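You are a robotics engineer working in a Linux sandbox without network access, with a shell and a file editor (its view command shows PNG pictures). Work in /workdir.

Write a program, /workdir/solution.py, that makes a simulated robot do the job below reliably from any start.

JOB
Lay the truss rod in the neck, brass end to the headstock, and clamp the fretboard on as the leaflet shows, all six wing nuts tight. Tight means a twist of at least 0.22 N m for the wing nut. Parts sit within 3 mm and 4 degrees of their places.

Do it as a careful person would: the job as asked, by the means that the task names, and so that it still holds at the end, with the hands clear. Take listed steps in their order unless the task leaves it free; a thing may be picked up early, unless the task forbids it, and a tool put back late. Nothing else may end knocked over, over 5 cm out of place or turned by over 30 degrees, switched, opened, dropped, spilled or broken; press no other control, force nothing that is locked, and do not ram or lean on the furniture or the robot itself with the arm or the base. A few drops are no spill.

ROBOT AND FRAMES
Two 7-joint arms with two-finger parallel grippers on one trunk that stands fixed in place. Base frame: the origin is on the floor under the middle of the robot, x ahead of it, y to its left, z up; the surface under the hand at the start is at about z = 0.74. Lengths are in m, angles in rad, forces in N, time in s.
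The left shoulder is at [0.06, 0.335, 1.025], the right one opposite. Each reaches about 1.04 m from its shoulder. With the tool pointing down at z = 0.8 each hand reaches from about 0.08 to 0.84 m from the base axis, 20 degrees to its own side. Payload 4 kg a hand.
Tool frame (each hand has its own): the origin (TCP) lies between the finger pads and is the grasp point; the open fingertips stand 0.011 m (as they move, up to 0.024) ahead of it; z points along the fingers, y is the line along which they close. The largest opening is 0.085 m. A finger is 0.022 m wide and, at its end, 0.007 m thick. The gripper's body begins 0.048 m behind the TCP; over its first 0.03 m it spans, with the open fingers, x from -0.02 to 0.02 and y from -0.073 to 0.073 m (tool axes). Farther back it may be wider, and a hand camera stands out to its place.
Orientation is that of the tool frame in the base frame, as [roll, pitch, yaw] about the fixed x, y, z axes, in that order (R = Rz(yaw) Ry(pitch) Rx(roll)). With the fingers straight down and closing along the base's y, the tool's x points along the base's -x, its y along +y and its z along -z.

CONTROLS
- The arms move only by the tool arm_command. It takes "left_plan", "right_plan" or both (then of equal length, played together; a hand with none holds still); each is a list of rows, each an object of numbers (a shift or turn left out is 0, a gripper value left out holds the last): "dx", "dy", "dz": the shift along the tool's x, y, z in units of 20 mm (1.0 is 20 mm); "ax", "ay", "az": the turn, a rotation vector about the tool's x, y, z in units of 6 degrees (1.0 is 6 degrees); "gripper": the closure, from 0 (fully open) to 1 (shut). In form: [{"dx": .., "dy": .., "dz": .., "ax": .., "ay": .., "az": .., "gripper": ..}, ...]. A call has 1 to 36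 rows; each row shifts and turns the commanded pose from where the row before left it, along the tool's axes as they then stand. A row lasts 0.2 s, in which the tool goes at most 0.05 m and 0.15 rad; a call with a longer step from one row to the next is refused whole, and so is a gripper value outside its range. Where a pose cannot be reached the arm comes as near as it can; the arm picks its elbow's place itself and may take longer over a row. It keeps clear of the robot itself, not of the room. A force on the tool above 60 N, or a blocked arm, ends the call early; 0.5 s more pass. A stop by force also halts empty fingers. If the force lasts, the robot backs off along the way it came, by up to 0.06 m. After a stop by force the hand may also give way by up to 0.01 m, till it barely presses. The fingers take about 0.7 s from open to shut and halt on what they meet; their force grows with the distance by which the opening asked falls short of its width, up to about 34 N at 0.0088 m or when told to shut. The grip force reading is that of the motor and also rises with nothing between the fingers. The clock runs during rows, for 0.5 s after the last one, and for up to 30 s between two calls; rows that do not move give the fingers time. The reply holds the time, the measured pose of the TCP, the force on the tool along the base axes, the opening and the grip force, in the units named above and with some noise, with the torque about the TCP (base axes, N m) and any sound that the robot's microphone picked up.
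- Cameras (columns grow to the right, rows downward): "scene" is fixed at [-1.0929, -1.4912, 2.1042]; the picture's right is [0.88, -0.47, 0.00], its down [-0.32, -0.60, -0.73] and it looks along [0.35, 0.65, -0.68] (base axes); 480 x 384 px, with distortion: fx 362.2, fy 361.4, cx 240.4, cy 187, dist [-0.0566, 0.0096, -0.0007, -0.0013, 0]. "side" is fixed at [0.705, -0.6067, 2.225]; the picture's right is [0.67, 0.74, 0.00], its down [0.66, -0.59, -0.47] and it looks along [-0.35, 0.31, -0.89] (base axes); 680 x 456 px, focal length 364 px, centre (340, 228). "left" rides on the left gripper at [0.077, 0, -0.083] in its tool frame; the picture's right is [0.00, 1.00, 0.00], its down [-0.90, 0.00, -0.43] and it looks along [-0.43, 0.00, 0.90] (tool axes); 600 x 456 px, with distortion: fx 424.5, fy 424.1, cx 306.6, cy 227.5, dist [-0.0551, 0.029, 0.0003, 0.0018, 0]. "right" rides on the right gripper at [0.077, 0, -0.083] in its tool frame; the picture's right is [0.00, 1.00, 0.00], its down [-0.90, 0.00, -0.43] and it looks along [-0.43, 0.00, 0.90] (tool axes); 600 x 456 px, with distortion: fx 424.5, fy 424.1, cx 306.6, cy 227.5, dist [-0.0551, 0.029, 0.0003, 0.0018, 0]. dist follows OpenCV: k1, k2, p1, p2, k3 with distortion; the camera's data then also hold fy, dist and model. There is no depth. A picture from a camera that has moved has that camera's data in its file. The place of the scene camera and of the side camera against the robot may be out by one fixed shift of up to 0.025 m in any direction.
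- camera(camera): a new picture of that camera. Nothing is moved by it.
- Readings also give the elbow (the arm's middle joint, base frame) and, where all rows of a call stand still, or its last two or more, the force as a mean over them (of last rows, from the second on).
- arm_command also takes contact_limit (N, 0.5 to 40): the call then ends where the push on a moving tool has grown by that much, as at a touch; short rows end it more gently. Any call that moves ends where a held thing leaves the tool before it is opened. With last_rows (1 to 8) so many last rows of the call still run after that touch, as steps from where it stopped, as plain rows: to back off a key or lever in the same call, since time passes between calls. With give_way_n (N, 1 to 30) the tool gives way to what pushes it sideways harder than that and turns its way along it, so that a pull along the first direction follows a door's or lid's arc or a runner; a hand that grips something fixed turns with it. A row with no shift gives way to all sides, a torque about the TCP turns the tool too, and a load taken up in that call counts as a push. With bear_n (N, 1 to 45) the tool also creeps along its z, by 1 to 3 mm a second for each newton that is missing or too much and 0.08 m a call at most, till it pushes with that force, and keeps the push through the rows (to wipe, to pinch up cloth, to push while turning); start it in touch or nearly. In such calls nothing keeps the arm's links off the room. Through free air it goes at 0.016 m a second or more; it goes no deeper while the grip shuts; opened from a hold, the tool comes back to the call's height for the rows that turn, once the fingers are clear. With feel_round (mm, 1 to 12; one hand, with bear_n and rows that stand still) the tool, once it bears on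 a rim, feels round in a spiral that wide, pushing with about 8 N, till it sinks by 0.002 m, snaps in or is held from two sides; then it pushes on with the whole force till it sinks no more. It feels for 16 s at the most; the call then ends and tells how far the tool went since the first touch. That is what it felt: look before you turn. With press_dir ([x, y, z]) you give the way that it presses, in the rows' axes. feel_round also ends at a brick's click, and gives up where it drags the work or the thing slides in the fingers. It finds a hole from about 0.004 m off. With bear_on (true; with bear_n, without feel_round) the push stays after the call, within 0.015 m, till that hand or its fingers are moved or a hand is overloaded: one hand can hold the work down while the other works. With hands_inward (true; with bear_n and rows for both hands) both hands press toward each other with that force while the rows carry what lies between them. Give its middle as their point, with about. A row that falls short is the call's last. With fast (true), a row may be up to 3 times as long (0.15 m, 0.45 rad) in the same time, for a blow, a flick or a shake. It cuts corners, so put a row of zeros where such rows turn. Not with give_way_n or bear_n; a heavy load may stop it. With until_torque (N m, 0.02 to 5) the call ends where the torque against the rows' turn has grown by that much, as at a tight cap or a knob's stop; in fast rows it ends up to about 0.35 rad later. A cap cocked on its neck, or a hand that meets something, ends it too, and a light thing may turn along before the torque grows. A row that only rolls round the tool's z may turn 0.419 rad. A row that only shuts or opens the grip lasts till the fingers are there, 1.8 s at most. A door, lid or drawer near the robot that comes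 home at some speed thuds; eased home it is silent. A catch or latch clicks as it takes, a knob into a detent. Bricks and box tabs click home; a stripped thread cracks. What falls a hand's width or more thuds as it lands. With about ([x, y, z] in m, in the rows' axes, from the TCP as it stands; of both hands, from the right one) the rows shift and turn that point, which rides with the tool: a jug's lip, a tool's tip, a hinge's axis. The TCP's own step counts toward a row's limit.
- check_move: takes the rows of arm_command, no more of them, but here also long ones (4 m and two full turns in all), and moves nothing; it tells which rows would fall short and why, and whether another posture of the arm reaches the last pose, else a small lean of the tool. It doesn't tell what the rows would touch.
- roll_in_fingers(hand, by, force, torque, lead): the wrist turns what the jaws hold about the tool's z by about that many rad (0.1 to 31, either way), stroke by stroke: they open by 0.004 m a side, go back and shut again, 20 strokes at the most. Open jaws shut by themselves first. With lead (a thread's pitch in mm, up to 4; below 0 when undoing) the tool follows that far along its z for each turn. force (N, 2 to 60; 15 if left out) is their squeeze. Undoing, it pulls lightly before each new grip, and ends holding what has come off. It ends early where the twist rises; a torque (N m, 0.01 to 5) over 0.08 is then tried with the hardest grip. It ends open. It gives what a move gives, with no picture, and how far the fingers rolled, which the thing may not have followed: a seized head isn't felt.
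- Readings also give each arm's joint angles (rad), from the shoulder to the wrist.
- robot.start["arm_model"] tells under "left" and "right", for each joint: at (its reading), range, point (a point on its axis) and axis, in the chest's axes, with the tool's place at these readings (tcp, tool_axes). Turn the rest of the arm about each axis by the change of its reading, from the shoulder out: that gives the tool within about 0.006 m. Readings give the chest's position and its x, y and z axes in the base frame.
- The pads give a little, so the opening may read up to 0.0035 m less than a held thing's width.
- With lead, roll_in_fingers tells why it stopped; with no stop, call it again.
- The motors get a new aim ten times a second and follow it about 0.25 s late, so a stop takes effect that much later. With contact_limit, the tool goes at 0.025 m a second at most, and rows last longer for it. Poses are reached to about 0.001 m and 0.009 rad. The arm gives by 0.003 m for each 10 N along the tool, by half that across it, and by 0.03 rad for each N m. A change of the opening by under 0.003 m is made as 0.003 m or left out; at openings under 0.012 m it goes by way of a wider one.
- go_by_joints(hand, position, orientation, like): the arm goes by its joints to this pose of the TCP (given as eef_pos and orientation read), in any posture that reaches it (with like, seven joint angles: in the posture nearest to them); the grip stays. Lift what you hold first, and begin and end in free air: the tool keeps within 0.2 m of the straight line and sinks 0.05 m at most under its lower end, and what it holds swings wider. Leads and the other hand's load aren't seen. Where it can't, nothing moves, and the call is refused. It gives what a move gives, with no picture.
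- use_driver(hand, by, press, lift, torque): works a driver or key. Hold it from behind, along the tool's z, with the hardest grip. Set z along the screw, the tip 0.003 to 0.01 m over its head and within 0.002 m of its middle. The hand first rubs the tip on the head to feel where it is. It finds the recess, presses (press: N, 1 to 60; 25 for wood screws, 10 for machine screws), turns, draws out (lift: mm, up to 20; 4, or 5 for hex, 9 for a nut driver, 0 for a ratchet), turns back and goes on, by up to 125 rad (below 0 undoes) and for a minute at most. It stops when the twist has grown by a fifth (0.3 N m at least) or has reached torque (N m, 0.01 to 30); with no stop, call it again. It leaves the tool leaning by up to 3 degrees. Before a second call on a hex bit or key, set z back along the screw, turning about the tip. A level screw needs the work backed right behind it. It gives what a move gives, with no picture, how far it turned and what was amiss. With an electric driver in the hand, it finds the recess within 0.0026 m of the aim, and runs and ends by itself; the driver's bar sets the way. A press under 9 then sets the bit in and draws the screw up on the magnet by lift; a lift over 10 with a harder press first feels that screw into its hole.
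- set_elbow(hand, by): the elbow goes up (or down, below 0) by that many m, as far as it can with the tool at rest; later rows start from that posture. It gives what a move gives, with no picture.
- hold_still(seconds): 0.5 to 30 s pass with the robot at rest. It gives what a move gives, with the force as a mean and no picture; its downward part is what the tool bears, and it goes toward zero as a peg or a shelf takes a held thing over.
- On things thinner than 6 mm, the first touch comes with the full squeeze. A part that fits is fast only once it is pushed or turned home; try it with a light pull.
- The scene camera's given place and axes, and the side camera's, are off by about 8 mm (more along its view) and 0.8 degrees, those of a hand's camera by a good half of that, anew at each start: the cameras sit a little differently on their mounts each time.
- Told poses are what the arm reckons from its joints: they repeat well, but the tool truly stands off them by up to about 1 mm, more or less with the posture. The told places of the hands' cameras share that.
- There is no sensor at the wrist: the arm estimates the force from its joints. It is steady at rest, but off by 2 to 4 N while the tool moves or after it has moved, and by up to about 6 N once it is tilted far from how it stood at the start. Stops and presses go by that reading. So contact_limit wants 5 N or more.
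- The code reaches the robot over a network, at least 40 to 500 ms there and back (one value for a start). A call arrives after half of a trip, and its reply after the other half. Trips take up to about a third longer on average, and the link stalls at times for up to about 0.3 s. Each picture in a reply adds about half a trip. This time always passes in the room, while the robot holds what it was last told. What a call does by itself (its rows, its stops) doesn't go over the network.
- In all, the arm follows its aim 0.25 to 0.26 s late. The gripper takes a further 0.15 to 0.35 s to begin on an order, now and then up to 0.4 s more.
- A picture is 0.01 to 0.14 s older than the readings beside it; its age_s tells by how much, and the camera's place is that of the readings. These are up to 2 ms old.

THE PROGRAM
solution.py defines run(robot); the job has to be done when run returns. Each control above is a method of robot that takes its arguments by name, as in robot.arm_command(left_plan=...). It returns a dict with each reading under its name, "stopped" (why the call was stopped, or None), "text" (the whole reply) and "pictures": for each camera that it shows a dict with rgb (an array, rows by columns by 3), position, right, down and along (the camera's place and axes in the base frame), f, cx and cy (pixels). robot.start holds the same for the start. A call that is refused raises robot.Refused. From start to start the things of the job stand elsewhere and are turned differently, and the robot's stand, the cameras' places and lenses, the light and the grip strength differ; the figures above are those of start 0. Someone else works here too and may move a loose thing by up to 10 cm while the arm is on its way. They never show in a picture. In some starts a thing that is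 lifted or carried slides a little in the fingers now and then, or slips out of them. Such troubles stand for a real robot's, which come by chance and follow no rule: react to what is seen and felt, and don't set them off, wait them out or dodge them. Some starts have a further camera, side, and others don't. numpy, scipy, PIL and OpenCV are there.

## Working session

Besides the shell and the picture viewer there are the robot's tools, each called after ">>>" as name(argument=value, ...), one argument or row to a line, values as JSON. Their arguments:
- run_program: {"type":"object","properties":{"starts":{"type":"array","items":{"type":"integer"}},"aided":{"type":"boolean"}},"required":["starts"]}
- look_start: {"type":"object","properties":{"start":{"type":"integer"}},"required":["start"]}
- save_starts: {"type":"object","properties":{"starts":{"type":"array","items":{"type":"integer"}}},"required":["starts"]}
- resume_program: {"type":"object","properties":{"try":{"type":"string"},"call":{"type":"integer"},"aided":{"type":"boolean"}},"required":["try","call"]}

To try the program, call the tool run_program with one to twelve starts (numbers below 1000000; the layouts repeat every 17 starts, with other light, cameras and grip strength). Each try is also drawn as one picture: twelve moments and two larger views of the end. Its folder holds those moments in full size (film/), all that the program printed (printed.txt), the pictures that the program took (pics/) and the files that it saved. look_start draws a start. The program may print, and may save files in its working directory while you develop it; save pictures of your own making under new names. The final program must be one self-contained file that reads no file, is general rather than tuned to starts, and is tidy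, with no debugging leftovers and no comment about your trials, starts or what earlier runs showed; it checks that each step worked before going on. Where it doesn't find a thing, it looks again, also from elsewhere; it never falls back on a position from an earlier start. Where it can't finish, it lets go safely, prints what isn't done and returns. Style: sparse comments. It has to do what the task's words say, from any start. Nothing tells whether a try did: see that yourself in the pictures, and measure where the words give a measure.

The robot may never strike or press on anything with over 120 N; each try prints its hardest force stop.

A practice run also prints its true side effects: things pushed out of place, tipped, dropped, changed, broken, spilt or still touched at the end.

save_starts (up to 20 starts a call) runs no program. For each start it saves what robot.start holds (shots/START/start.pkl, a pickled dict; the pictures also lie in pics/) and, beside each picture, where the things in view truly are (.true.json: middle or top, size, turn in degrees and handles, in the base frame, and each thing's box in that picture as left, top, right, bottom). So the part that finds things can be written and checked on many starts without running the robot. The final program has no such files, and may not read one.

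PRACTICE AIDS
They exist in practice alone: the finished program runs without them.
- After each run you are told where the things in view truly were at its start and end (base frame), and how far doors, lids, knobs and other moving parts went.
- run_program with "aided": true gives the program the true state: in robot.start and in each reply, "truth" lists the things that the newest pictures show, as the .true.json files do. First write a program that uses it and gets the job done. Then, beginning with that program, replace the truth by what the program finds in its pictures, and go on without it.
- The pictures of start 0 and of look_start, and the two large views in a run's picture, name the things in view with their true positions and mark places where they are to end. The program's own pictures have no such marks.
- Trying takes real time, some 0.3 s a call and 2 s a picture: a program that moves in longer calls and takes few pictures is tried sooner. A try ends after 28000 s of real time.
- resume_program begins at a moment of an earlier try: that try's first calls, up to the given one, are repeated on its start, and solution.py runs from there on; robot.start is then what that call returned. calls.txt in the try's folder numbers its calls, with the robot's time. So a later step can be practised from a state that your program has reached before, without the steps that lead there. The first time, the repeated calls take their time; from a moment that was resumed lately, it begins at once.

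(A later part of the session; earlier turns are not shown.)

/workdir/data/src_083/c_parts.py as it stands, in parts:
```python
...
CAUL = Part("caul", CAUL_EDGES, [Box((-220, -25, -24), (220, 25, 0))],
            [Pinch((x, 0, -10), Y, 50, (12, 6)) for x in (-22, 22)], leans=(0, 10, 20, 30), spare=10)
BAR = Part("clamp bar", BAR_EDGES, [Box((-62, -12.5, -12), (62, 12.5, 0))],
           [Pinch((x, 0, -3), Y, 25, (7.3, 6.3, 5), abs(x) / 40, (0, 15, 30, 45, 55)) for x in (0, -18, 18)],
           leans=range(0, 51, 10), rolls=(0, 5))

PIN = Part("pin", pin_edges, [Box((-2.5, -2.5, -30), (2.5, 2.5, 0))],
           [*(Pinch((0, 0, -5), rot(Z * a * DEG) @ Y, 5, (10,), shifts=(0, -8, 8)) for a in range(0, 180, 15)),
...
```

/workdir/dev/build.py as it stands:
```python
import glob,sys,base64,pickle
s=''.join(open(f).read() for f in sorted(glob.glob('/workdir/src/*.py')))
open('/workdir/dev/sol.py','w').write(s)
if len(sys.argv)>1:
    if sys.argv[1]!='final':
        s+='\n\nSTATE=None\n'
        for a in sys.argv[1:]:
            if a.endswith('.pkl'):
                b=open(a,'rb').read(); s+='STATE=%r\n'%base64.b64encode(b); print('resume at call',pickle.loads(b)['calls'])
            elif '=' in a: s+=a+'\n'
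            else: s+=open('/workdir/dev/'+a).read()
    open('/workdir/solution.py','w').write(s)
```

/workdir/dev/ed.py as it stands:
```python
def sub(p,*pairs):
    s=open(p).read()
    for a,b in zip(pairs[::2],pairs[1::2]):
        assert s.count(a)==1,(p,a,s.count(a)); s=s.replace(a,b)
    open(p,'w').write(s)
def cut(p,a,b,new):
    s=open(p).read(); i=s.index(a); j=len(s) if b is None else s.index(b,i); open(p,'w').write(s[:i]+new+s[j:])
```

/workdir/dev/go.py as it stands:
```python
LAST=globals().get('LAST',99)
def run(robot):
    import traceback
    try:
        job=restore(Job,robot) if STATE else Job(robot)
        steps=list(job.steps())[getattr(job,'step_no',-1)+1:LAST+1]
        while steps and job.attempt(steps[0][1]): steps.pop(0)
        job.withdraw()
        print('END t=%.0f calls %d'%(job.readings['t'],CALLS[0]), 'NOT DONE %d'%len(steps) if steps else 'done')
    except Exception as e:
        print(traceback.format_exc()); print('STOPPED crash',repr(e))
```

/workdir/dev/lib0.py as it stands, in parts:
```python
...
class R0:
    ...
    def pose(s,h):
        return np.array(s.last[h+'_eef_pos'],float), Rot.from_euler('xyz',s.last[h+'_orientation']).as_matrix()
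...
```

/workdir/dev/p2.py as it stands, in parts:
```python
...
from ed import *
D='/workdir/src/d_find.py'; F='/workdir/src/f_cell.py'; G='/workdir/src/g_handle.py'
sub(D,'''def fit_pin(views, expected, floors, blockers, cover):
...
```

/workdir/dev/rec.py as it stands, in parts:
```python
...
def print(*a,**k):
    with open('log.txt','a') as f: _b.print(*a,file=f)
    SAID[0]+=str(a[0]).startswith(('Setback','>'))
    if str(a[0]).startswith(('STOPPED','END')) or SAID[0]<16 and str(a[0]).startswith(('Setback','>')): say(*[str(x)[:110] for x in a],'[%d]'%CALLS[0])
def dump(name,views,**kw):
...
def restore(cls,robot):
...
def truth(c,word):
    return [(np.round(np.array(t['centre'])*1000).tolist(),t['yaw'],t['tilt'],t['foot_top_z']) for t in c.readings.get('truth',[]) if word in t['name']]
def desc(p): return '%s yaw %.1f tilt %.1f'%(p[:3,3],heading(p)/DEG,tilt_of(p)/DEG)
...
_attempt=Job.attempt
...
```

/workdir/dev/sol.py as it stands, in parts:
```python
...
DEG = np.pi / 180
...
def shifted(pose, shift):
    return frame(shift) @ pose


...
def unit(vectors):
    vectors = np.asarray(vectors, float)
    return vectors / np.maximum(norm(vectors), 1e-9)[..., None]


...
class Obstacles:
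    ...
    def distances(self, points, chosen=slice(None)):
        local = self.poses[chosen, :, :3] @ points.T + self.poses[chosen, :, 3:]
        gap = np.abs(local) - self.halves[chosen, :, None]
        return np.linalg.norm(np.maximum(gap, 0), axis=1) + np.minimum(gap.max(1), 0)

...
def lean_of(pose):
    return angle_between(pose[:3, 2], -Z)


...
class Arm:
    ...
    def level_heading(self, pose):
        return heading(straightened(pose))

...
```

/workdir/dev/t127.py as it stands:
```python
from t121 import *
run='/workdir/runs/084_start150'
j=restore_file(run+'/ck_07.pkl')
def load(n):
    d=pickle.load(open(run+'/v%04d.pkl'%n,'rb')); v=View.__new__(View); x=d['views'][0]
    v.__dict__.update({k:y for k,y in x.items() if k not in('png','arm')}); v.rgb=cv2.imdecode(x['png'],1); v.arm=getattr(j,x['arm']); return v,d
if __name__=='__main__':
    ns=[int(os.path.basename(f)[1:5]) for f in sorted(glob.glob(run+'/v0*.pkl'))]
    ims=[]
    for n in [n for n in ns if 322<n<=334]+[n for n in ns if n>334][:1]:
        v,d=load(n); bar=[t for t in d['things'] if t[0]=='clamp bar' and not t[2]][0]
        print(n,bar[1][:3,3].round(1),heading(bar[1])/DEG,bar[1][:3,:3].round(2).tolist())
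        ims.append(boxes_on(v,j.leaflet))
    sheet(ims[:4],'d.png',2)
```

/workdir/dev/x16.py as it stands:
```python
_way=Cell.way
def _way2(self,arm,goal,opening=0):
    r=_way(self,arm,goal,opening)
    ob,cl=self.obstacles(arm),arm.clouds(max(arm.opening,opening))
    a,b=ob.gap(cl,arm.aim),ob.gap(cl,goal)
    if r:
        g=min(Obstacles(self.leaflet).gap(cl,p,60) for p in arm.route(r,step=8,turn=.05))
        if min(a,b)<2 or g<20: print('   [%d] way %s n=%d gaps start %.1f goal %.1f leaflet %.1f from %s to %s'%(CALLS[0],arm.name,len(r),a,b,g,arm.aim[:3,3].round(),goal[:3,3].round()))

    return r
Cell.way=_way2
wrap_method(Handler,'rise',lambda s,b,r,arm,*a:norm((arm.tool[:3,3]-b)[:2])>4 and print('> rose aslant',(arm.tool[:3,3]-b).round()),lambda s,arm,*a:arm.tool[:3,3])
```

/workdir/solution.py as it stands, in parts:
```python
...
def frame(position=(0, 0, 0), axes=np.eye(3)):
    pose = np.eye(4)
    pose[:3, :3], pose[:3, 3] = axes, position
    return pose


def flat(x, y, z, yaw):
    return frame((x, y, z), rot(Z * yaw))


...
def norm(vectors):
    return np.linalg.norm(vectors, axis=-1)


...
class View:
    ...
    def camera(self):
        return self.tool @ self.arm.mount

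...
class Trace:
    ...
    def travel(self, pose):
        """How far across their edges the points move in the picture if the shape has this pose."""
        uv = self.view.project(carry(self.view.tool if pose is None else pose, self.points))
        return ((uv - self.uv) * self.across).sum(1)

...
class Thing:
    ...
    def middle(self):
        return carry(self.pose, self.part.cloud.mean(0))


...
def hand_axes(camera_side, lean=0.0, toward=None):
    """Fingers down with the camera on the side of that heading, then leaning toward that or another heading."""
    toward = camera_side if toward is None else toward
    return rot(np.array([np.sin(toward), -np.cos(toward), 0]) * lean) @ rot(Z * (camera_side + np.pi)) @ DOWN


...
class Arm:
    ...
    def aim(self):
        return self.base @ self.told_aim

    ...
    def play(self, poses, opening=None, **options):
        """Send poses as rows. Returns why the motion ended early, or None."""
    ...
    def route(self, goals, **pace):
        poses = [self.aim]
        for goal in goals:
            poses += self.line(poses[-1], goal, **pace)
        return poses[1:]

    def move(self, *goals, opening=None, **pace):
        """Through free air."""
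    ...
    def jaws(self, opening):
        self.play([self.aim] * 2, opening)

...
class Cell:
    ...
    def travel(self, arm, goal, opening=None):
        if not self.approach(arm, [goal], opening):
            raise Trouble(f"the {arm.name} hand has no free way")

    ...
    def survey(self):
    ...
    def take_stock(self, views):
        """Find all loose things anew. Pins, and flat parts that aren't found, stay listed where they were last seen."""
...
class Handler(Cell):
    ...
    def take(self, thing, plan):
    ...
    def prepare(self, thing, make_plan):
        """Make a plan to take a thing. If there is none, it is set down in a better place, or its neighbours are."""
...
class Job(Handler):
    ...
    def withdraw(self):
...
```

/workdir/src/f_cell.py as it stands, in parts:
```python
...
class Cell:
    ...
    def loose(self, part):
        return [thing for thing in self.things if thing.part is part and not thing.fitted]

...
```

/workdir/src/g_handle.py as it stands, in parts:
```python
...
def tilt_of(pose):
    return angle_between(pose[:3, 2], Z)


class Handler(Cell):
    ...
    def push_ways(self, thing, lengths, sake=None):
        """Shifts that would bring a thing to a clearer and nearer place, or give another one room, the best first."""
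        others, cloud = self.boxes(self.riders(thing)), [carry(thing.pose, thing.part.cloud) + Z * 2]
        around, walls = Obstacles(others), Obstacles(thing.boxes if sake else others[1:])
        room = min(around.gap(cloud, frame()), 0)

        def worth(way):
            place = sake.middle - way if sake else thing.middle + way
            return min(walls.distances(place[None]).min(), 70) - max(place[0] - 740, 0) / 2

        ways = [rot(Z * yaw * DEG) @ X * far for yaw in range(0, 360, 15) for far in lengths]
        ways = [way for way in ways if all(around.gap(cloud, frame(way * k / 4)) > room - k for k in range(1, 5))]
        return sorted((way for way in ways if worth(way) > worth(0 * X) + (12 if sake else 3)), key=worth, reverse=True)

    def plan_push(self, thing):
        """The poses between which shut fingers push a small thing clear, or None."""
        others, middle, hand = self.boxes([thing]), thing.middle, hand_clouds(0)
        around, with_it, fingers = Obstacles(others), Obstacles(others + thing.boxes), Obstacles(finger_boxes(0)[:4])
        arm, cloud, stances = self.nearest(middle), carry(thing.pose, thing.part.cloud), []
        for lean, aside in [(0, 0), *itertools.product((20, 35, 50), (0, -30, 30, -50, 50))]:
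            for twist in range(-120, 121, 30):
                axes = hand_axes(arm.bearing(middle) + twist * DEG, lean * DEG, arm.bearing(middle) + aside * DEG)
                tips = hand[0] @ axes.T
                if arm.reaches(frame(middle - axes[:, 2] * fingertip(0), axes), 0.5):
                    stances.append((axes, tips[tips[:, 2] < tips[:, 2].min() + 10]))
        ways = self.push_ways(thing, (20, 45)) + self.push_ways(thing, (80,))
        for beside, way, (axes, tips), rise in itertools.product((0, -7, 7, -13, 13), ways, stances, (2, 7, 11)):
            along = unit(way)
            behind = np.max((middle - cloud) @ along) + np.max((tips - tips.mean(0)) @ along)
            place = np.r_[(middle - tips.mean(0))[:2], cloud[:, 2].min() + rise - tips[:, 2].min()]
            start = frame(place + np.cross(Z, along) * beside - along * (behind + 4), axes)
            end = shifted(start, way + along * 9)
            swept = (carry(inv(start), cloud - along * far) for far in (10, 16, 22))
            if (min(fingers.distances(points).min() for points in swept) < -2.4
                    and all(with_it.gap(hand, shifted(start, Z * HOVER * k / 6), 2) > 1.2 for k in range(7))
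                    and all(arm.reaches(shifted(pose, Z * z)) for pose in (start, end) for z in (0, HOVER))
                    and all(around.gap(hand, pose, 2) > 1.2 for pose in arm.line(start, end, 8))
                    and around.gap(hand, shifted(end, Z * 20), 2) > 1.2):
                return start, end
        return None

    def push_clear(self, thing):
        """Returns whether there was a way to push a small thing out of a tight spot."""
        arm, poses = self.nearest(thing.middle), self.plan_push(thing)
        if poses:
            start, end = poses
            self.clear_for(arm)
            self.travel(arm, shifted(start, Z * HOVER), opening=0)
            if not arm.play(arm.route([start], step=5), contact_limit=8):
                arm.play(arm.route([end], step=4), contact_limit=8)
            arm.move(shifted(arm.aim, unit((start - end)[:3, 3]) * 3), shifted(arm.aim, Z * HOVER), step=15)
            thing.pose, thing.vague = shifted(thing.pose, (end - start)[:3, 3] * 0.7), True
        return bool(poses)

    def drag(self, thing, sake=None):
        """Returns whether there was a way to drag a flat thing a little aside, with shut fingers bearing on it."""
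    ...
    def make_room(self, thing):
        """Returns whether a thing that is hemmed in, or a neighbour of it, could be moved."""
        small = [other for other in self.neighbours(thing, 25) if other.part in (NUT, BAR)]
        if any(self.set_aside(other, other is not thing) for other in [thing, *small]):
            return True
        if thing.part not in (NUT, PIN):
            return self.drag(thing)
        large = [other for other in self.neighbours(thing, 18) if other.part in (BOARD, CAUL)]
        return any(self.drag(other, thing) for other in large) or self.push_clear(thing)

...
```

```bash
cd /workdir && for w in "clamp bar" fretboard caul; do for f in $(grep -l "$w slipped" runs/*/log.txt); do echo $f $(tail -1 $f | cut -c1-40) $(grep -B1 "$w slipped" $f | grep -o "row [0-9]*" | tr '\n' ' ') "|" $(grep -A8 "$w slipped" $f | grep "take $w" | grep -o "tilt [0-9.]* [lr]" | tr '\n' ' '); done; echo; done | cut -c6-150
```

```text
042_start20/log.txt END t=1986 calls 1098 NOT DONE 14 row 5 row 1 | tilt 0.0 r tilt 0.0 r tilt 0.0 r
044_start39/log.txt END t=2165 calls 1041 done row 5 | tilt 0.0 r tilt 0 l
050_start53/log.txt END t=2446 calls 988 done row 10 | tilt 10.4 l tilt 0 l
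053_start0/log.txt END t=763 calls 423 done | tilt 9.8 r tilt 0 l
053_start11/log.txt END t=902 calls 490 done row 5 | tilt 0.0 r tilt 0 l tilt 0.0 r tilt 0 l
053_start3/log.txt END t=390 calls 258 NOT DONE 8 |
053_start4/log.txt END t=846 calls 434 done row 6 | tilt 1.3 r tilt 0 l tilt 0.0 r tilt 0 l
064_start70/log.txt END t=2261 calls 1049 done row 3 | tilt 0.0 r tilt 0 l
066_start79/log.txt END t=2248 calls 1103 done row 5 | tilt 0.0 r tilt 0 l tilt 2.3 r tilt 0 l
066_start89/log.txt END t=2282 calls 1036 done row 6 | tilt 0.0 r tilt 0 l
067_start102/log.txt END t=2364 calls 1157 done row 5 | tilt 0.0 r tilt 0 l tilt 0.0 r tilt 0 l
067_start93/log.txt END t=2683 calls 1032 done row 4 | tilt 0.0 r tilt 0 l
067_start94/log.txt END t=2299 calls 1094 done row 5 row 23 | tilt 0.0 r tilt 0 l tilt 0.0 r tilt 0 l tilt 1.9 r tilt 0 l
068_start111/log.txt END t=2311 calls 1076 done row 5 | tilt 0.0 r tilt 0 l
068_start113/log.txt END t=2574 calls 1133 done row 5 | tilt 0.0 r tilt 0 l tilt 0.0 r tilt 0 l
075_start122/log.txt END t=2846 calls 1359 done row 5 | tilt 0.0 r tilt 0 l tilt 0.0 r tilt 0 l
084_start150/log.txt END t=1307 calls 779 NOT DONE 18 row 5 | tilt 0.0 r tilt 0 l

053_start0/log.txt END t=763 calls 423 done | tilt 0.0 l tilt 0 l
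053_start10/log.txt END t=728 calls 384 NOT DONE 5 |
053_start11/log.txt END t=902 calls 490 done row 5 | tilt 0.0 l tilt 0 l tilt 0.0 l tilt 0 l
053_start2/log.txt END t=914 calls 377 NOT DONE 5 |
053_start3/log.txt END t=390 calls 258 NOT DONE 8 row 6 |
053_start5/log.txt END t=671 calls 365 done | tilt 0.0 l tilt 0 l
054_start10/log.txt END t=756 calls 359 NOT DONE 5 |
054_start6/log.txt END t=773 calls 381 NOT DONE 4 |
065_start12/log.txt END t=1450 calls 736 NOT DONE 6 row 19 |
068_start103/log.txt END t=2270 calls 1016 done row 5 | tilt 0.0 l tilt 0 l
068_start106/log.txt END t=2199 calls 1072 done row 5 | tilt 0.0 l tilt 0 l

053_start0/log.txt END t=763 calls 423 done row 6 | tilt 0.0 r tilt 0 l
053_start1/log.txt END t=776 calls 397 NOT DONE 4 |
053_start4/log.txt END t=846 calls 434 done | tilt 0.0 r tilt 0 l
053_start6/log.txt END t=702 calls 443 NOT DONE 4 |
053_start8/log.txt END t=919 calls 422 NOT DONE 4 |
053_start9/log.txt END t=576 calls 324 done | tilt 0.0 r tilt 0 l
054_start3/log.txt END t=522 calls 322 done |
054_start6/log.txt END t=773 calls 381 NOT DONE 4 |
084_start156/log.txt END t=2372 calls 1216 done row 5 row 5 | tilt 0.0 r tilt 0 l tilt 0.0 r tilt 0 l
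```

```bash
cd /workdir && for r in 053_start3 053_start7 061_start15 043_start25; do echo == $r; grep -B5 -m1 "truss rod can't" runs/$r/log.txt | cut -c1-190; tail -1 runs/$r/log.txt; done; ls dev/x*.py | tr '\n' ' '; grep -l forced dev/*.py
```

```text
== 053_start3
> dropping clamp bar at 16/22 [412.   2. 883.]
>  SOUND ['heard: thud']
Setback: the clamp bar slipped out of the fingers.
   [131] stock boar(524,-308,746) rod(730,276,744) fret(681,330,760) caul(668,-153,751) bar(819,-298,746) bar(728,-183,746) bar(450,64,746) pin(572,-329,765) pin(564,-274,765) nut(501,-236,7
> push truss rod False from [729. 275. 744.] to [729. 275. 744.]
Setback: the truss rod can't be taken where it lies.
END t=390 calls 258 NOT DONE 8
== 053_start7
   [103] locate truss rod True share 0.54 at [560.  26. 820.] moved 15.1
  [103] take truss rod [560.3   26.01 824.35] yaw 89.7 tilt 2.9 left: width 6 open 18 lean 0 twist 1.0 stretch 601 cost 1.2 -> goal tilt 0 lean 3 twist 1.0
Setback: the jaws closed to 0 mm on the truss rod.
   [126] stock boar(556,-369,746) rod(557,14,785) fret(681,285,760) caul(686,-235,751) bar(503,-522,746) bar(754,-117,746) bar(839,-243,746) pin(600,-397,765) pin(600,-341,765) nut(790,-303,
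> push truss rod False from [558.  19. 785.] to [558.  19. 785.]
Setback: the truss rod can't be taken where it lies.
END t=560 calls 274 NOT DONE 8
== 061_start15
Setback: the truss rod does not lie in its place.
   [94] seated truss rod False share 0.57 off 5.2 [ 0.1  0.5  4.3  0.2 -0.   0. ]
   [120] stock boar(556,-369,746) rod(557,15,792) fret(700,287,760) caul(682,-284,751) bar(916,-379,745) bar(800,-325,745) bar(751,-128,745) pin(601,-397,765) pin(601,-341,765) nut(781,-241,
   [128] locate truss rod True share 0.92 at [558.  16. 779.] moved 13.8
> drag truss rod False from [558.  16. 779.] to [558.  16. 779.]
Setback: the truss rod can't be taken where it lies.
END t=868 calls 388 NOT DONE 3
== 043_start25
   [100] seated truss rod False share 0.31 off 6.1 [-0.6 -0.7  2.9 -0.8  0.  -0.1]
   [126] stock boar(548,-156,746) rod(558,195,766) fret(678,448,760) caul(675,-84,751) bar(899,-239,746) bar(877,-162,746) bar(752,148,746) pin(593,-182,765) pin(591,-126,765) nut(808,-72,75
   [134] locate truss rod True share 0.46 at [557. 199. 775.] moved 10.7
   [141] locate wing nut False share 0.00 at [533. 374. 751.] moved 0.0
> push truss rod False from [557. 199. 775.] to [557. 199. 775.]
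Setback: the truss rod can't be taken where it lies.
END t=586 calls 324 NOT DONE 30
dev/x1.py dev/x10.py dev/x11.py dev/x12.py dev/x13.py dev/x14.py dev/x15.py dev/x16.py dev/x2.py dev/x3.py dev/x4.py dev/x5.py dev/x6.py dev/x7.py dev/x8.py dev/x9.py dev/x9.py
```

```bash
cd /workdir && sed -n 321,340p src/d_find.py && cat > dev/p3.py <<'EOF'
import sys; sys.path.insert(0,'/workdir/dev')
from ed import *
D='/workdir/src/d_find.py'; F='/workdir/src/f_cell.py'; G='/workdir/src/g_handle.py'
sub(G,'''        """Shifts that would bring a thing to a clearer and nearer place, or give another one room, the best first."""
''','''        """Shifts that would topple a block or bring a thing to a better place, or give another room, the best first."""
''','''            return min(walls.distances(place[None]).min(), 70) - max(place[0] - 740, 0) / 2
''','''            topples = 40 * abs(unit(way) @ thing.pose[:3, 2]) * (thing.part in BLOCKS)
            return min(walls.distances(place[None]).min(), 70) - max(place[0] - 740, 0) / 2 + topples
''','''        """The poses between which shut fingers push a small thing clear, or None."""
''','''        """The poses between which shut fingers push a thing clear or over, or None."""
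''','''        for beside, way, (axes, tips), rise in itertools.product((0, -7, 7, -13, 13), ways, stances, (2, 7, 11)):
''','''        besides, rises = (0, -7, 7, -13, 13), (2, 7, 11)
        if thing.part in BLOCKS:
            besides, rises = (0, -45, 45), (0.65 * np.ptp(cloud[:, 2]),)
        for beside, way, (axes, tips), rise in itertools.product(besides, ways, stances, rises):
''','''        """Returns whether there was a way to push a small thing out of a tight spot."""
''','''        """Returns whether there was a way to push a thing out of a tight spot, or a block off its edge."""
''','''            thing.pose, thing.vague = shifted(thing.pose, (end - start)[:3, 3] * 0.7), True
''','''            thing.pose, thing.vague = shifted(thing.pose, (end - start)[:3, 3] * 0.7), thing.part not in BLOCKS
''','''            return self.drag(thing)
''','''            return self.drag(thing) or thing.part in BLOCKS and self.push_clear(thing)
''')
sub('/workdir/src/c_parts.py','''           leans=range(0, 51, 10), rolls=(0, 5))
''','''           leans=range(0, 51, 10), rolls=(0, 5))
BLOCKS = CAUL, BAR  # these may come to stand on their edge
''')
EOF
python3 dev/p3.py && python3 dev/build.py && cd dev && cat > t128.py <<'EOF'
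from t127 import *
bar=j.loose(BAR)[0]; print(bar.pose.round(2),tilt_of(bar.pose)/DEG)
t=time.time(); w=j.push_ways(bar,(20,45))+j.push_ways(bar,(80,)); print([x[:2].round().tolist() for x in w],time.time()-t)
t=time.time(); p=j.plan_push(bar); print(time.time()-t)
if p: print(p[0][:3,3],p[1][:3,3],lean_of(p[0])/DEG, j.right.level_heading(p[0])/DEG)
EOF
python3 t128.py
```

```text
def find_flat(views, maps, part, likeness, outline, yaw, count):
    """Poses of flat parts. They mostly lie along the jig, and level at the first map's height."""
    found, span = [], (10, 6, (1.5 if part.long else 4) * DEG)
    sweeps = ([np.arange(-10, 11)] if part.long else []) + [np.arange(-90, 90, 1.5 if part.long else 4)]
    for (rank, level), turns in ((item, turns) for item in enumerate(maps) for turns in sweeps):
        for start, score in level.match(likeness, outline, yaw + turns * DEG, count + 1):
            if score < 0.25 or any(norm(start[:2, 3] - other[:2, 3]) < 18 for other in found):
                continue
            pose, share = best(fit_flat(views, part, way, *span) for way in either_way(start))
            if share < part.proof and rank:
                pose, share = best(fit_askew(views, part, way) for way in either_way(start))
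            if share > max(part.proof, 0.5) and all(norm(pose[:2, 3] - other[:2, 3]) > 15 for other in found):
                found.append(pose)
            if len(found) == count:
                return found
    return found
[[  -0.11   -0.51   -0.85  781.42]
 [   0.99   -0.06   -0.1  -143.52]
 [   0.     -0.86    0.51  756.19]
 [   0.      0.      0.      1.  ]] 59.352463491862785
[[-43.0, -12.0], [-45.0, 0.0], [-39.0, -23.0], [-43.0, 12.0], [-32.0, -32.0], [-23.0, -39.0], [-39.0, 22.0], [-12.0, -43.0], [-19.0, -5.0], [-32.0, 32.0], [-17.0, -10.0], [-20.0, 0.0], [-14.0, -14.0], [-19.0, 5.0], [-0.0, -45.0], [-10.0, -17.0], [-17.0, 10.0], [-22.0, 39.0], [-5.0, -19.0], [-14.0, 14.0], [-0.0, -20.0], [5.0, -19.0], [-10.0, 17.0], [-12.0, 43.0], [-5.0, 19.0], [-80.0, 0.0], [-77.0, -21.0], [-77.0, 21.0], [-69.0, -40.0], [-57.0, -57.0], [-69.0, 40.0], [-40.0, -69.0], [-57.0, 57.0], [-21.0, -77.0], [-0.0, -80.0], [-40.0, 69.0], [-21.0, 77.0]] 0.021598100662231445
0.4669959545135498
[782.21 -67.74 784.1 ] [ 782.21 -121.74  784.1 ] 19.999999999999993 -105.19247883667319
```

```bash
cd /workdir && python3 dev/build.py LAST=8 rec.py runs/084_start150/ck_07.pkl go.py x16.py
```

```text
resume at call 387
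```

>>> resume_program(
  try="084_start150",
  call=387,
)

```text
start 150: the program ran to its end; ended at 827 s after 90 calls; force stops 0; side effects: none; picture: runs/085_start150/film.png
truly, at the start (base frame, m): blue truss rod middle [0.759, 0.336, 0.745], turned -88.0 degrees; slotted rosewood fretboard middle [0.684, 0.377, 0.76], turned -94.0 degrees; long maple caul middle [0.689, -0.146, 0.752], turned -93.0 degrees; brass locating pin middle [0.584, -0.244, 0.766], turned -85.0 degrees; brass locating pin middle [0.589, -0.3, 0.766], turned -85.0 degrees; red clamp bar middle [0.757, 0.01, 0.746], turned 0.0 degrees; red clamp bar middle [0.757, -0.145, 0.746], turned 0.0 degrees; red clamp bar middle [0.836, -0.226, 0.746], turned -34.0 degrees; wing nut middle [0.489, -0.405, 0.748], turned 160.0 degrees; wing nut middle [0.587, -0.18, 0.75], turned 15.0 degrees; wing nut middle [0.57, -0.372, 0.748], turned 35.0 degrees; wing nut middle [0.757, -0.353, 0.748], turned -93.0 degrees; wing nut middle [0.351, -0.323, 0.748], turned 16.0 degrees; wing nut middle [0.431, -0.15, 0.748], turned 13.0 degrees; neck clamping jig middle [0.557, 0.19, 0.79], turned -90.0 degrees; wing nut board middle [0.539, -0.277, 0.75], turned -85.0 degrees
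truly, at the end (base frame, m): blue truss rod middle [0.557, 0.114, 0.783], turned -90.0 degrees; slotted rosewood fretboard middle [0.557, 0.104, 0.791], turned -90.0 degrees; long maple caul middle [0.557, 0.105, 0.806], turned -90.0 degrees; red clamp bar middle [0.557, -0.045, 0.824], turned 90.0 degrees; red clamp bar middle [0.556, 0.255, 0.824], turned 90.0 degrees; red clamp bar middle [0.558, 0.105, 0.824], turned -91.0 degrees; wing nut middle [0.489, -0.405, 0.748], turned 160.0 degrees; wing nut middle [0.587, -0.18, 0.75], turned 15.0 degrees; wing nut middle [0.57, -0.373, 0.747], turned 35.0 degrees; wing nut middle [0.757, -0.353, 0.748], turned -93.0 degrees; wing nut middle [0.351, -0.323, 0.748], turned 16.0 degrees; wing nut middle [0.431, -0.15, 0.748], turned 13.0 degrees; short tone bar middle [0.432, -0.608, 0.747], turned 2.0 degrees; long tone bar middle [0.442, -0.652, 0.747], turned -1.0 degrees; short brace middle [0.567, -0.564, 0.745], turned 0.0 degrees; red-marked cross brace middle [0.497, -0.698, 0.747], turned 0.0 degrees
> drag clamp bar False from [ 787. -143.  753.] to [ 787. -143.  753.] [394]
> push clamp bar True from [ 787. -143.  753.] to [ 787. -181.  753.] [399]
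Setback: the clamp bar is not where it was. [407]
END t=827 calls 477 done [477]
```

```bash
cd /workdir && cat > dev/x17.py <<'EOF'
def run(robot):
    import traceback
    job=restore(Job,robot); PART=BAR if globals().get('WHICH',0)==0 else CAUL; word=PART.name
    spot=np.array([400.,job.jig[1,3]-60,740]); first=[True]
    def state():
        job.readings.update(robot.camera(camera='scene')); return [t for t in truth(job,word) if t[0][0]<520]
    for k,(roll,z) in enumerate([(75,45),(80,48),(72,50),(78,55),(85,52),(75,60)][:globals().get('N',6)]):
        def step():
            bar=min(job.loose(PART),key=lambda t:norm(t.middle-spot)) if not first[0] else min(job.loose(PART),key=lambda t:t.middle[0]+t.middle[1])
            goals=[flat(*spot[:2],765,y*DEG) for y in range(0,360,30)]
            plan=job.prepare(bar,lambda: job.plan(bar,goals,None,[job.right],12*DEG) or job.plan(bar,goals,None,[job.right]))
            job.take(bar,plan); first[0]=False; arm=plan.arm
            if PART is BAR: axes=hand_axes(0,roll*DEG,np.pi/2); up=frame(spot+Z*160,hand_axes(0)); p=spot+Z*z
            else: axes=hand_axes(0,roll*DEG,np.pi/2); up=frame(spot+Z*200,hand_axes(0)); p=spot+Z*(z+8)
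            job.travel(arm,up); arm.move(frame(p+Z*90,axes)); arm.move(frame(p,axes),step=15)
            arm.load=None; arm.jaws(85); arm.move(arm.aim@frame(-Z*40),step=40); arm.move(shifted(arm.aim,Z*110)); arm.move(frame(spot+Z*200-Y*60,hand_axes(0)))
        ok=_attempt(job,step,5); print('> case',k,ok,state())
        if not ok: break
        job.take_stock(job.survey()); print('>   seen',[desc(t.pose) for t in job.loose(PART) if t.middle[0]<520])
    job.withdraw(); print('END')
EOF
grep -n "## step [45] " runs/084_start147/log.txt; python3 dev/build.py rec.py runs/084_start147/ck_05.pkl go.py x17.py; sed -i 's/SAID\[0\]<16/SAID[0]<30/' solution.py
```

```text
27:## step 4 put call 228 t=353
36:## step 5 put call 270 t=424
resume at call 270
```

>>> resume_program(
  try="084_start147",
  call=270,
  aided=true,
)

```text
start 147: the program ran to its end; ended at 840 s after 235 calls; force stops 0; side effects: none; picture: runs/086_start147/film.png
truly, at the start (base frame, m): blue truss rod middle [0.758, 0.321, 0.745], turned -92.0 degrees; slotted rosewood fretboard middle [0.691, 0.347, 0.76], turned -87.0 degrees; long maple caul middle [0.68, -0.139, 0.752], turned -90.0 degrees; brass locating pin middle [0.579, -0.247, 0.766], turned -85.0 degrees; brass locating pin middle [0.584, -0.303, 0.766], turned -85.0 degrees; red clamp bar middle [0.751, 0.024, 0.746], turned -8.0 degrees; red clamp bar middle [0.747, -0.162, 0.746], turned -9.0 degrees; red clamp bar middle [0.745, -0.344, 0.746], turned -1.0 degrees; wing nut middle [0.906, -0.16, 0.748], turned -153.0 degrees; wing nut middle [0.486, -0.253, 0.757], turned -19.0 degrees; wing nut middle [0.377, -0.428, 0.748], turned 42.0 degrees; wing nut middle [0.656, -0.434, 0.748],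 turned 124.0 degrees; wing nut middle [0.908, -0.348, 0.748], turned -79.0 degrees; wing nut middle [0.592, -0.202, 0.757], turned 160.0 degrees; wing nut board middle [0.534, -0.28, 0.75], turned -85.0 degrees; neck clamping jig middle [0.557, 0.19, 0.79], turned -90.0 degrees
truly, at the end (base frame, m): blue truss rod middle [0.557, 0.114, 0.783], turned -90.0 degrees; slotted rosewood fretboard middle [0.557, 0.104, 0.791], turned -90.0 degrees; long maple caul middle [0.556, 0.104, 0.806], turned -90.0 degrees; red clamp bar middle [0.751, 0.024, 0.746], turned -8.0 degrees; red clamp bar middle [0.747, -0.162, 0.746], turned -9.0 degrees; red clamp bar middle [0.401, 0.07, 0.746], turned -87.0 degrees; wing nut middle [0.906, -0.16, 0.748], turned -153.0 degrees; wing nut middle [0.489, -0.254, 0.757], turned -19.0 degrees; wing nut middle [0.377, -0.428, 0.748], turned 42.0 degrees; wing nut middle [0.656, -0.434, 0.748], turned 124.0 degrees; wing nut middle [0.908, -0.348, 0.748], turned -79.0 degrees; wing nut middle [0.595, -0.203, 0.757], turned 160.0 degrees; short tone bar middle [0.432, -0.608, 0.747], turned 2.0 degrees; long tone bar middle [0.442, -0.652, 0.747], turned -1.0 degrees; short brace middle [0.567, -0.564, 0.745], turned 0.0 degrees; red-marked cross brace middle [0.497, -0.698, 0.747], turned 0.0 degrees
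Setback: the right hand was stopped on its way: the arm fell short. [293]
Setback: the right hand was stopped on its way: the arm fell short. [352]
Setback: the right hand was stopped on its way: the arm fell short. [395]
Setback: the right hand was stopped on its way: the arm fell short. [457]
Setback: the right hand was stopped on its way: the arm fell short. [500]
> case 0 False [([401.0, 70.0, 746.0], -87.0, 0, [0.74, 0.752])] [500]
END [504]
```

```bash
cd /workdir && head -8 runs/086_start147/log.txt | cut -c1-250
```

```text
  [280] take clamp bar [ 745.2  -344.17  751.32] yaw 88.7 tilt 0.2 right: width 25 open 37 lean 0 twist 1.6 stretch 687 cost 0.8 -> goal tilt 0 lean 0 twist 0.2
     got width 24.8
   [292] right rows 2 {} -> [399.53  52.75 798.1 ] lean 75 miss [-0.6   7.56 13.16 -0.26 -0.26  0.28] joints [-0.54  1.75 -1.16  2.07  0.29 -0.04  0.06] F [ 0.7 18.6 28.1]
   [293] right rows 1 {} -> [399.91   9.65 799.8 ] lean 75 miss [ 0.26 -4.52 -8.86  0.11  0.11 -0.17] joints [-0.67  1.74 -1.15  2.09  0.31  0.05  0.08] F [ 0.2 10.1 11.5]
Setback: the right hand was stopped on its way: the arm fell short.
   [331] stock boar(538,-279,746) bar(751,24,745) bar(747,-163,745) bar(401,81,746) nut(907,-161,751) nut(596,-207,751) nut(656,-436,751) nut(909,-348,751) nut(376,-428,751) nut(489,-257,751)
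  [337] take clamp bar [400.68  81.1  751.6 ] yaw 176.1 tilt 0.0 right: width 25 open 37 lean 0 twist 2.2 stretch 540 cost 0.8 -> goal tilt 0 lean 0 twist 0.2
     got width 24.8
```

```bash
cd /workdir && python3 - <<'EOF'
import sys; sys.path.insert(0,'dev')
from ed import *
sub('dev/x17.py',"[(75,45),(80,48),(72,50),(78,55),(85,52),(75,60)]","[(72,37),(77,41),(82,46),(87,52),(68,36),(80,70)]",
"arm.load=None; arm.jaws(85); arm.move(arm.aim@frame(-Z*40),step=40); arm.move(shifted(arm.aim,Z*110))","arm.load=None; arm.jaws(arm.opening+5); arm.play([arm.aim@frame(-Z*60)]*3,fast=True); arm.play(arm.route([shifted(arm.aim,Z*110)]))")
EOF
python3 dev/build.py rec.py runs/084_start147/ck_05.pkl go.py x17.py; sed -i 's/SAID\[0\]<16/SAID[0]<30/' solution.py
```

```text
resume at call 270
```

>>> resume_program(
  try="084_start147",
  call=270,
  aided=true,
)

```text
start 147: the program ran to its end; ended at 1035 s after 379 calls; force stops 0; side effects: none; picture: runs/087_start147/film.png
truly, at the start (base frame, m): blue truss rod middle [0.758, 0.321, 0.745], turned -92.0 degrees; slotted rosewood fretboard middle [0.691, 0.347, 0.76], turned -87.0 degrees; long maple caul middle [0.68, -0.139, 0.752], turned -90.0 degrees; brass locating pin middle [0.579, -0.247, 0.766], turned -85.0 degrees; brass locating pin middle [0.584, -0.303, 0.766], turned -85.0 degrees; red clamp bar middle [0.751, 0.024, 0.746], turned -8.0 degrees; red clamp bar middle [0.747, -0.162, 0.746], turned -9.0 degrees; red clamp bar middle [0.745, -0.344, 0.746], turned -1.0 degrees; wing nut middle [0.906, -0.16, 0.748], turned -153.0 degrees; wing nut middle [0.486, -0.253, 0.757], turned -19.0 degrees; wing nut middle [0.377, -0.428, 0.748], turned 42.0 degrees; wing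 nut middle [0.656, -0.434, 0.748], turned 124.0 degrees; wing nut middle [0.908, -0.348, 0.748], turned -79.0 degrees; wing nut middle [0.592, -0.202, 0.757], turned 160.0 degrees; wing nut board middle [0.534, -0.28, 0.75], turned -85.0 degrees; neck clamping jig middle [0.557, 0.19, 0.79], turned -90.0 degrees
truly, at the end (base frame, m): slotted rosewood fretboard middle [0.557, 0.104, 0.791], turned -90.0 degrees; long maple caul middle [0.556, 0.104, 0.806], turned -90.0 degrees; red clamp bar middle [0.751, 0.024, 0.746], turned -8.0 degrees; red clamp bar middle [0.747, -0.162, 0.746], turned -9.0 degrees; red clamp bar middle [0.398, 0.054, 0.746], turned -90.0 degrees; wing nut middle [0.906, -0.16, 0.748], turned -153.0 degrees; wing nut middle [0.489, -0.254, 0.757], turned -19.0 degrees; wing nut middle [0.377, -0.428, 0.748], turned 42.0 degrees; wing nut middle [0.656, -0.434, 0.748], turned 124.0 degrees; wing nut middle [0.908, -0.348, 0.748], turned -79.0 degrees; wing nut middle [0.595, -0.203, 0.757], turned 160.0 degrees; short tone bar middle [0.432, -0.608, 0.747], turned 2.0 degrees; long tone bar middle [0.442, -0.652, 0.747], turned -1.0 degrees; short brace middle [0.567, -0.564, 0.745], turned 0.0 degrees; red-marked cross brace middle [0.497, -0.698, 0.747], turned 0.0 degrees; short brace middle [0.587, -0.608, 0.745], turned 3.0 degrees
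> case 0 True [([400.0, 74.0, 746.0], -93.0, 0, [0.74, 0.752])] [295]
>   seen ['[400.63  74.08 751.88] yaw 177.3 tilt 0.0'] [331]
> case 1 True [([403.0, 84.0, 746.0], 93.0, 0, [0.74, 0.752])] [354]
>   seen ['[403.12  83.62 751.44] yaw 3.2 tilt 0.0'] [374]
> case 2 True [([399.0, 2.0, 746.0], 89.0, 180, [0.74, 0.752])] [397]
>   seen ['[400.05   2.42 752.67] yaw -1.0 tilt 0.0'] [433]
Setback: the right hand was stopped on its way: the arm fell short. [452]
> case 3 True [([403.0, 8.0, 746.0], 92.0, 180, [0.74, 0.752])] [503]
>   seen ['[403.68   8.23 752.49] yaw 2.3 tilt 0.0'] [539]
> case 4 True [([399.0, 75.0, 746.0], 90.0, 180, [0.74, 0.752])] [562]
>   seen ['[400.17  74.6  752.01] yaw -0.0 tilt 0.0'] [582]
> case 5 True [([398.0, 54.0, 746.0], -90.0, 180, [0.74, 0.752])] [605]
>   seen ['[398.63  53.89 752.25] yaw -0.4 tilt 0.0'] [641]
END [643]
```

```bash
cd /workdir && grep -B5 -A4 "fell short" runs/084_start155/log.txt | cut -c1-250; grep -h -B3 "Setback.*fell short" runs/0[67][0-9]_*/log.txt | grep -v "^--" | cut -c1-200 | head -40; cd dev; python3 audit.py 084
```

```text
   [284] seated clamp bar True share 1.00 off 1.2 [ 0.3  0.2  0.7  0.  -0.4 -0.1]
## step 6 put call 285 t=520
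  [289] take clamp bar [ 816.44 -346.62  751.43] yaw 63.8 tilt 0.0 right: width 25 open 37 lean 20 twist 1.3 stretch 717 cost 1.8 -> goal tilt 0 lean 20 twist -0.8
   [294] right rows 10 {'contact_limit': 14} -> [ 817.48 -352.58  776.54] lean 20 miss [ 3.06 -1.31  9.38 -0.37 -0.74 -0.07] joints [-0.08  1.33  0.44  0.45 -0.78  1.33  1.46] F [-0.1 -1.8 10.1]
   [295] right rows 1 {} -> [ 804.68 -362.47  800.24] lean 20 miss [-2.81  2.33 -9.06  0.22  0.71  0.31] joints [-0.1   1.29  0.43  0.46 -0.77  1.4   1.46] F [ 1.6  0.  -0.7]
Setback: the right hand was stopped on its way: the arm fell short.
   [333] stock boar(555,-319,746) bar(900,-296,745) bar(828,-404,746) nut(501,-462,751) nut(753,-462,751) nut(742,-194,751) nut(667,-503,751) nut(414,-381,751) nut(370,-214,751)
  [337] take clamp bar [ 899.78 -296.56  751.1 ] yaw 101.3 tilt 0.0 right: width 25 open 69 lean 30 twist -0.8 stretch 717 cost 4.9 -> goal tilt 0 lean 30 twist -0.9
     got width 24.8
   [348] in hand, 1 views: share 0.78 slid 2.3 [-0.4 -0.1 -2.1 -0.   0.4  0.1]
   [134] felt round: moved [-0.  -0.4 -2.5]
   [134] lowered True: off [0.2 0.2 0.4] F [5.7 4.4 6.2]
   [136] right rows 5 {} -> [560.68 289.52 851.72] lean 31 miss [-1.49 -3.09 -9.   -1.08  0.85 -1.06] joints [ 0.84  1.01 -0.16  1.01  0.34  0.61 -0.33] F [ 0.6  0.5 -0.6]
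Setback: the right hand was stopped on its way: the arm fell short.
   [142] felt round: moved [ -1.5   -1.09 -11.5 ]
   [142] lowered True: off [0.7 0.2 0.1] F [0.3 4.1 8.4]
   [144] right rows 5 {} -> [564.9  292.9  853.47] lean 25 miss [-0.7  -3.11 -9.   -0.84  0.69  0.52] joints [ 0.81  1.11 -0.32  0.76  0.43  0.9  -0.31] F [-0.6  0.8 -0.1]
Setback: the right hand was stopped on its way: the arm fell short.
   [208] felt round: moved [ 0.6  2.2 -0.9]
   [208] lowered False: off [1.9 0.9 6.5] F [ 2.5 -5.3  6.8]
   [209] right rows 6 {} -> [552.76  83.3  835.27] lean 10 miss [-4.13  2.34 -6.53 -0.36  0.47  0.52] joints [ 0.7   0.92  0.15  1.13 -0.3   1.04  1.11] F [ 2.9 -1.3 -2.4]
Setback: the right hand was stopped on its way: the arm fell short.
  [308] take wing nut [409.02 -59.85 747.93] yaw -177.6 tilt 90.0 left: width 39 open 51 lean 54 twist 1.2 stretch 366 cost 2.3 -> goal tilt 0 lean 36 twist 0.6
     got width 38.6
   [322] left rows 5 {} -> [394.75 -14.27 794.26] lean 36 miss [ -1.2    0.27 -17.6   -0.11  -0.06   0.07] joints [ 0.56  1.45 -1.34  1.1  -1.83 -2.05  3.06] F [-1.2  2.  -0.2]
Setback: the left hand was stopped on its way: the arm fell short.
   [324] left rows 5 {} -> [392.25 -12.8  822.26] lean 35 miss [ -2.5    1.47 -17.    -0.4   -0.51  -0.08] joints [ 0.56  1.38 -1.32  1.12 -1.9  -2.05  3.06] F [-0.7  2.2 -0.4]
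Setback: the left hand was stopped on its way: the arm fell short.
   [326] left rows 5 {} -> [390.95 -12.02 839.06] lean 35 miss [ -1.3    0.78 -28.2    0.    -0.33   0.4 ] joints [ 0.56  1.34 -1.3   1.12 -1.93 -2.05  3.06] F [-1.3  2.7  0.6]
Setback: the left hand was stopped on its way: the arm fell short.
   [328] left rows 5 {} -> [389.35 -10.83 854.97] lean 35 miss [ -1.6    1.18 -29.1   -0.5   -0.52  -0.08] joints [ 0.56  1.3  -1.29  1.13 -1.96 -2.05  3.06] F [0.3 2.5 0.8]
Setback: the left hand was stopped on its way: the arm fell short.
   [330] left rows 5 {} -> [387.15  -9.65 870.57] lean 35 miss [ -2.2    1.18 -29.4   -0.06  -0.05   0.54] joints [ 0.56  1.26 -1.27  1.13 -2.   -2.05  3.06] F [-0.3  2.7  0.2]
Setback: the left hand was stopped on its way: the arm fell short.
   [332] left rows 5 {} -> [385.85  -8.96 879.37] lean 35 miss [ -1.3    0.69 -36.2   -0.39  -0.34   0.  ] joints [ 0.56  1.25 -1.28  1.14 -2.01 -2.06  3.05] F [-0.2  1.6 -0.8]
Setback: the left hand was stopped on its way: the arm fell short.
   [334] left rows 5 {} -> [385.15  -8.36 886.77] lean 35 miss [ -0.7    0.59 -37.6    0.06   0.    -0.06] joints [ 0.56  1.22 -1.26  1.14 -2.03 -2.05  3.07] F [0.2 1.7 0.5]
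Setback: the left hand was stopped on its way: the arm fell short.
   [336] left rows 5 {} -> [383.35  -7.17 894.47] lean 34 miss [ -1.8    1.19 -37.3   -0.43  -0.54  -0.07] joints [ 0.56  1.21 -1.26  1.15 -2.04 -2.05  3.05] F [0.2 2.1 1.3]
Setback: the left hand was stopped on its way: the arm fell short.
   [338] left rows 5 {} -> [382.75  -7.38 901.37] lean 34 miss [ -0.6   -0.21 -38.1   -0.     0.05   0.09] joints [ 0.56  1.19 -1.25  1.15 -2.06 -2.05  3.06] F [-0.6  2.1  1.2]
Setback: the left hand was stopped on its way: the arm fell short.
   [340] left rows 5 {} -> [382.15  -5.99 908.17] lean 34 miss [ -0.6    1.39 -38.2   -0.06   0.04   0.54] joints [ 0.56  1.18 -1.25  1.14 -2.07 -2.06  3.06] F [-0.9  1.5 -0.8]
Setback: the left hand was stopped on its way: the arm fell short.
   [342] left rows 5 {} -> [380.75  -5.49 913.87] lean 34 miss [ -1.4    0.49 -39.3   -0.48  -0.6   -0.1 ] joints [ 0.56  1.16 -1.24  1.16 -2.08 -2.05  3.06] F [-1.2  2.8  0.3]
Setback: the left hand was stopped on its way: the arm fell short.
   [344] left rows 5 {} -> [379.65  -4.6  920.47] lean 34 miss [ -1.1    0.89 -38.4   -0.06   0.09   0.06] joints [ 0.56  1.15 -1.24  1.15 -2.09 -2.06  3.06] F [0.  2.  0.6]
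Setback: the left hand was stopped on its way: the arm fell short.
12 tries, 0 doubtful
```

```bash
cd /workdir && sed -i 's/^BLOCKS = CAUL, BAR  # these may come to stand on their edge/BLOCKS = CAUL, BAR  # these may come to rest on an edge/' src/c_parts.py && cp -r src data/src_088 && python3 dev/build.py rec.py go.py x16.py
```

```text
(no output)
```

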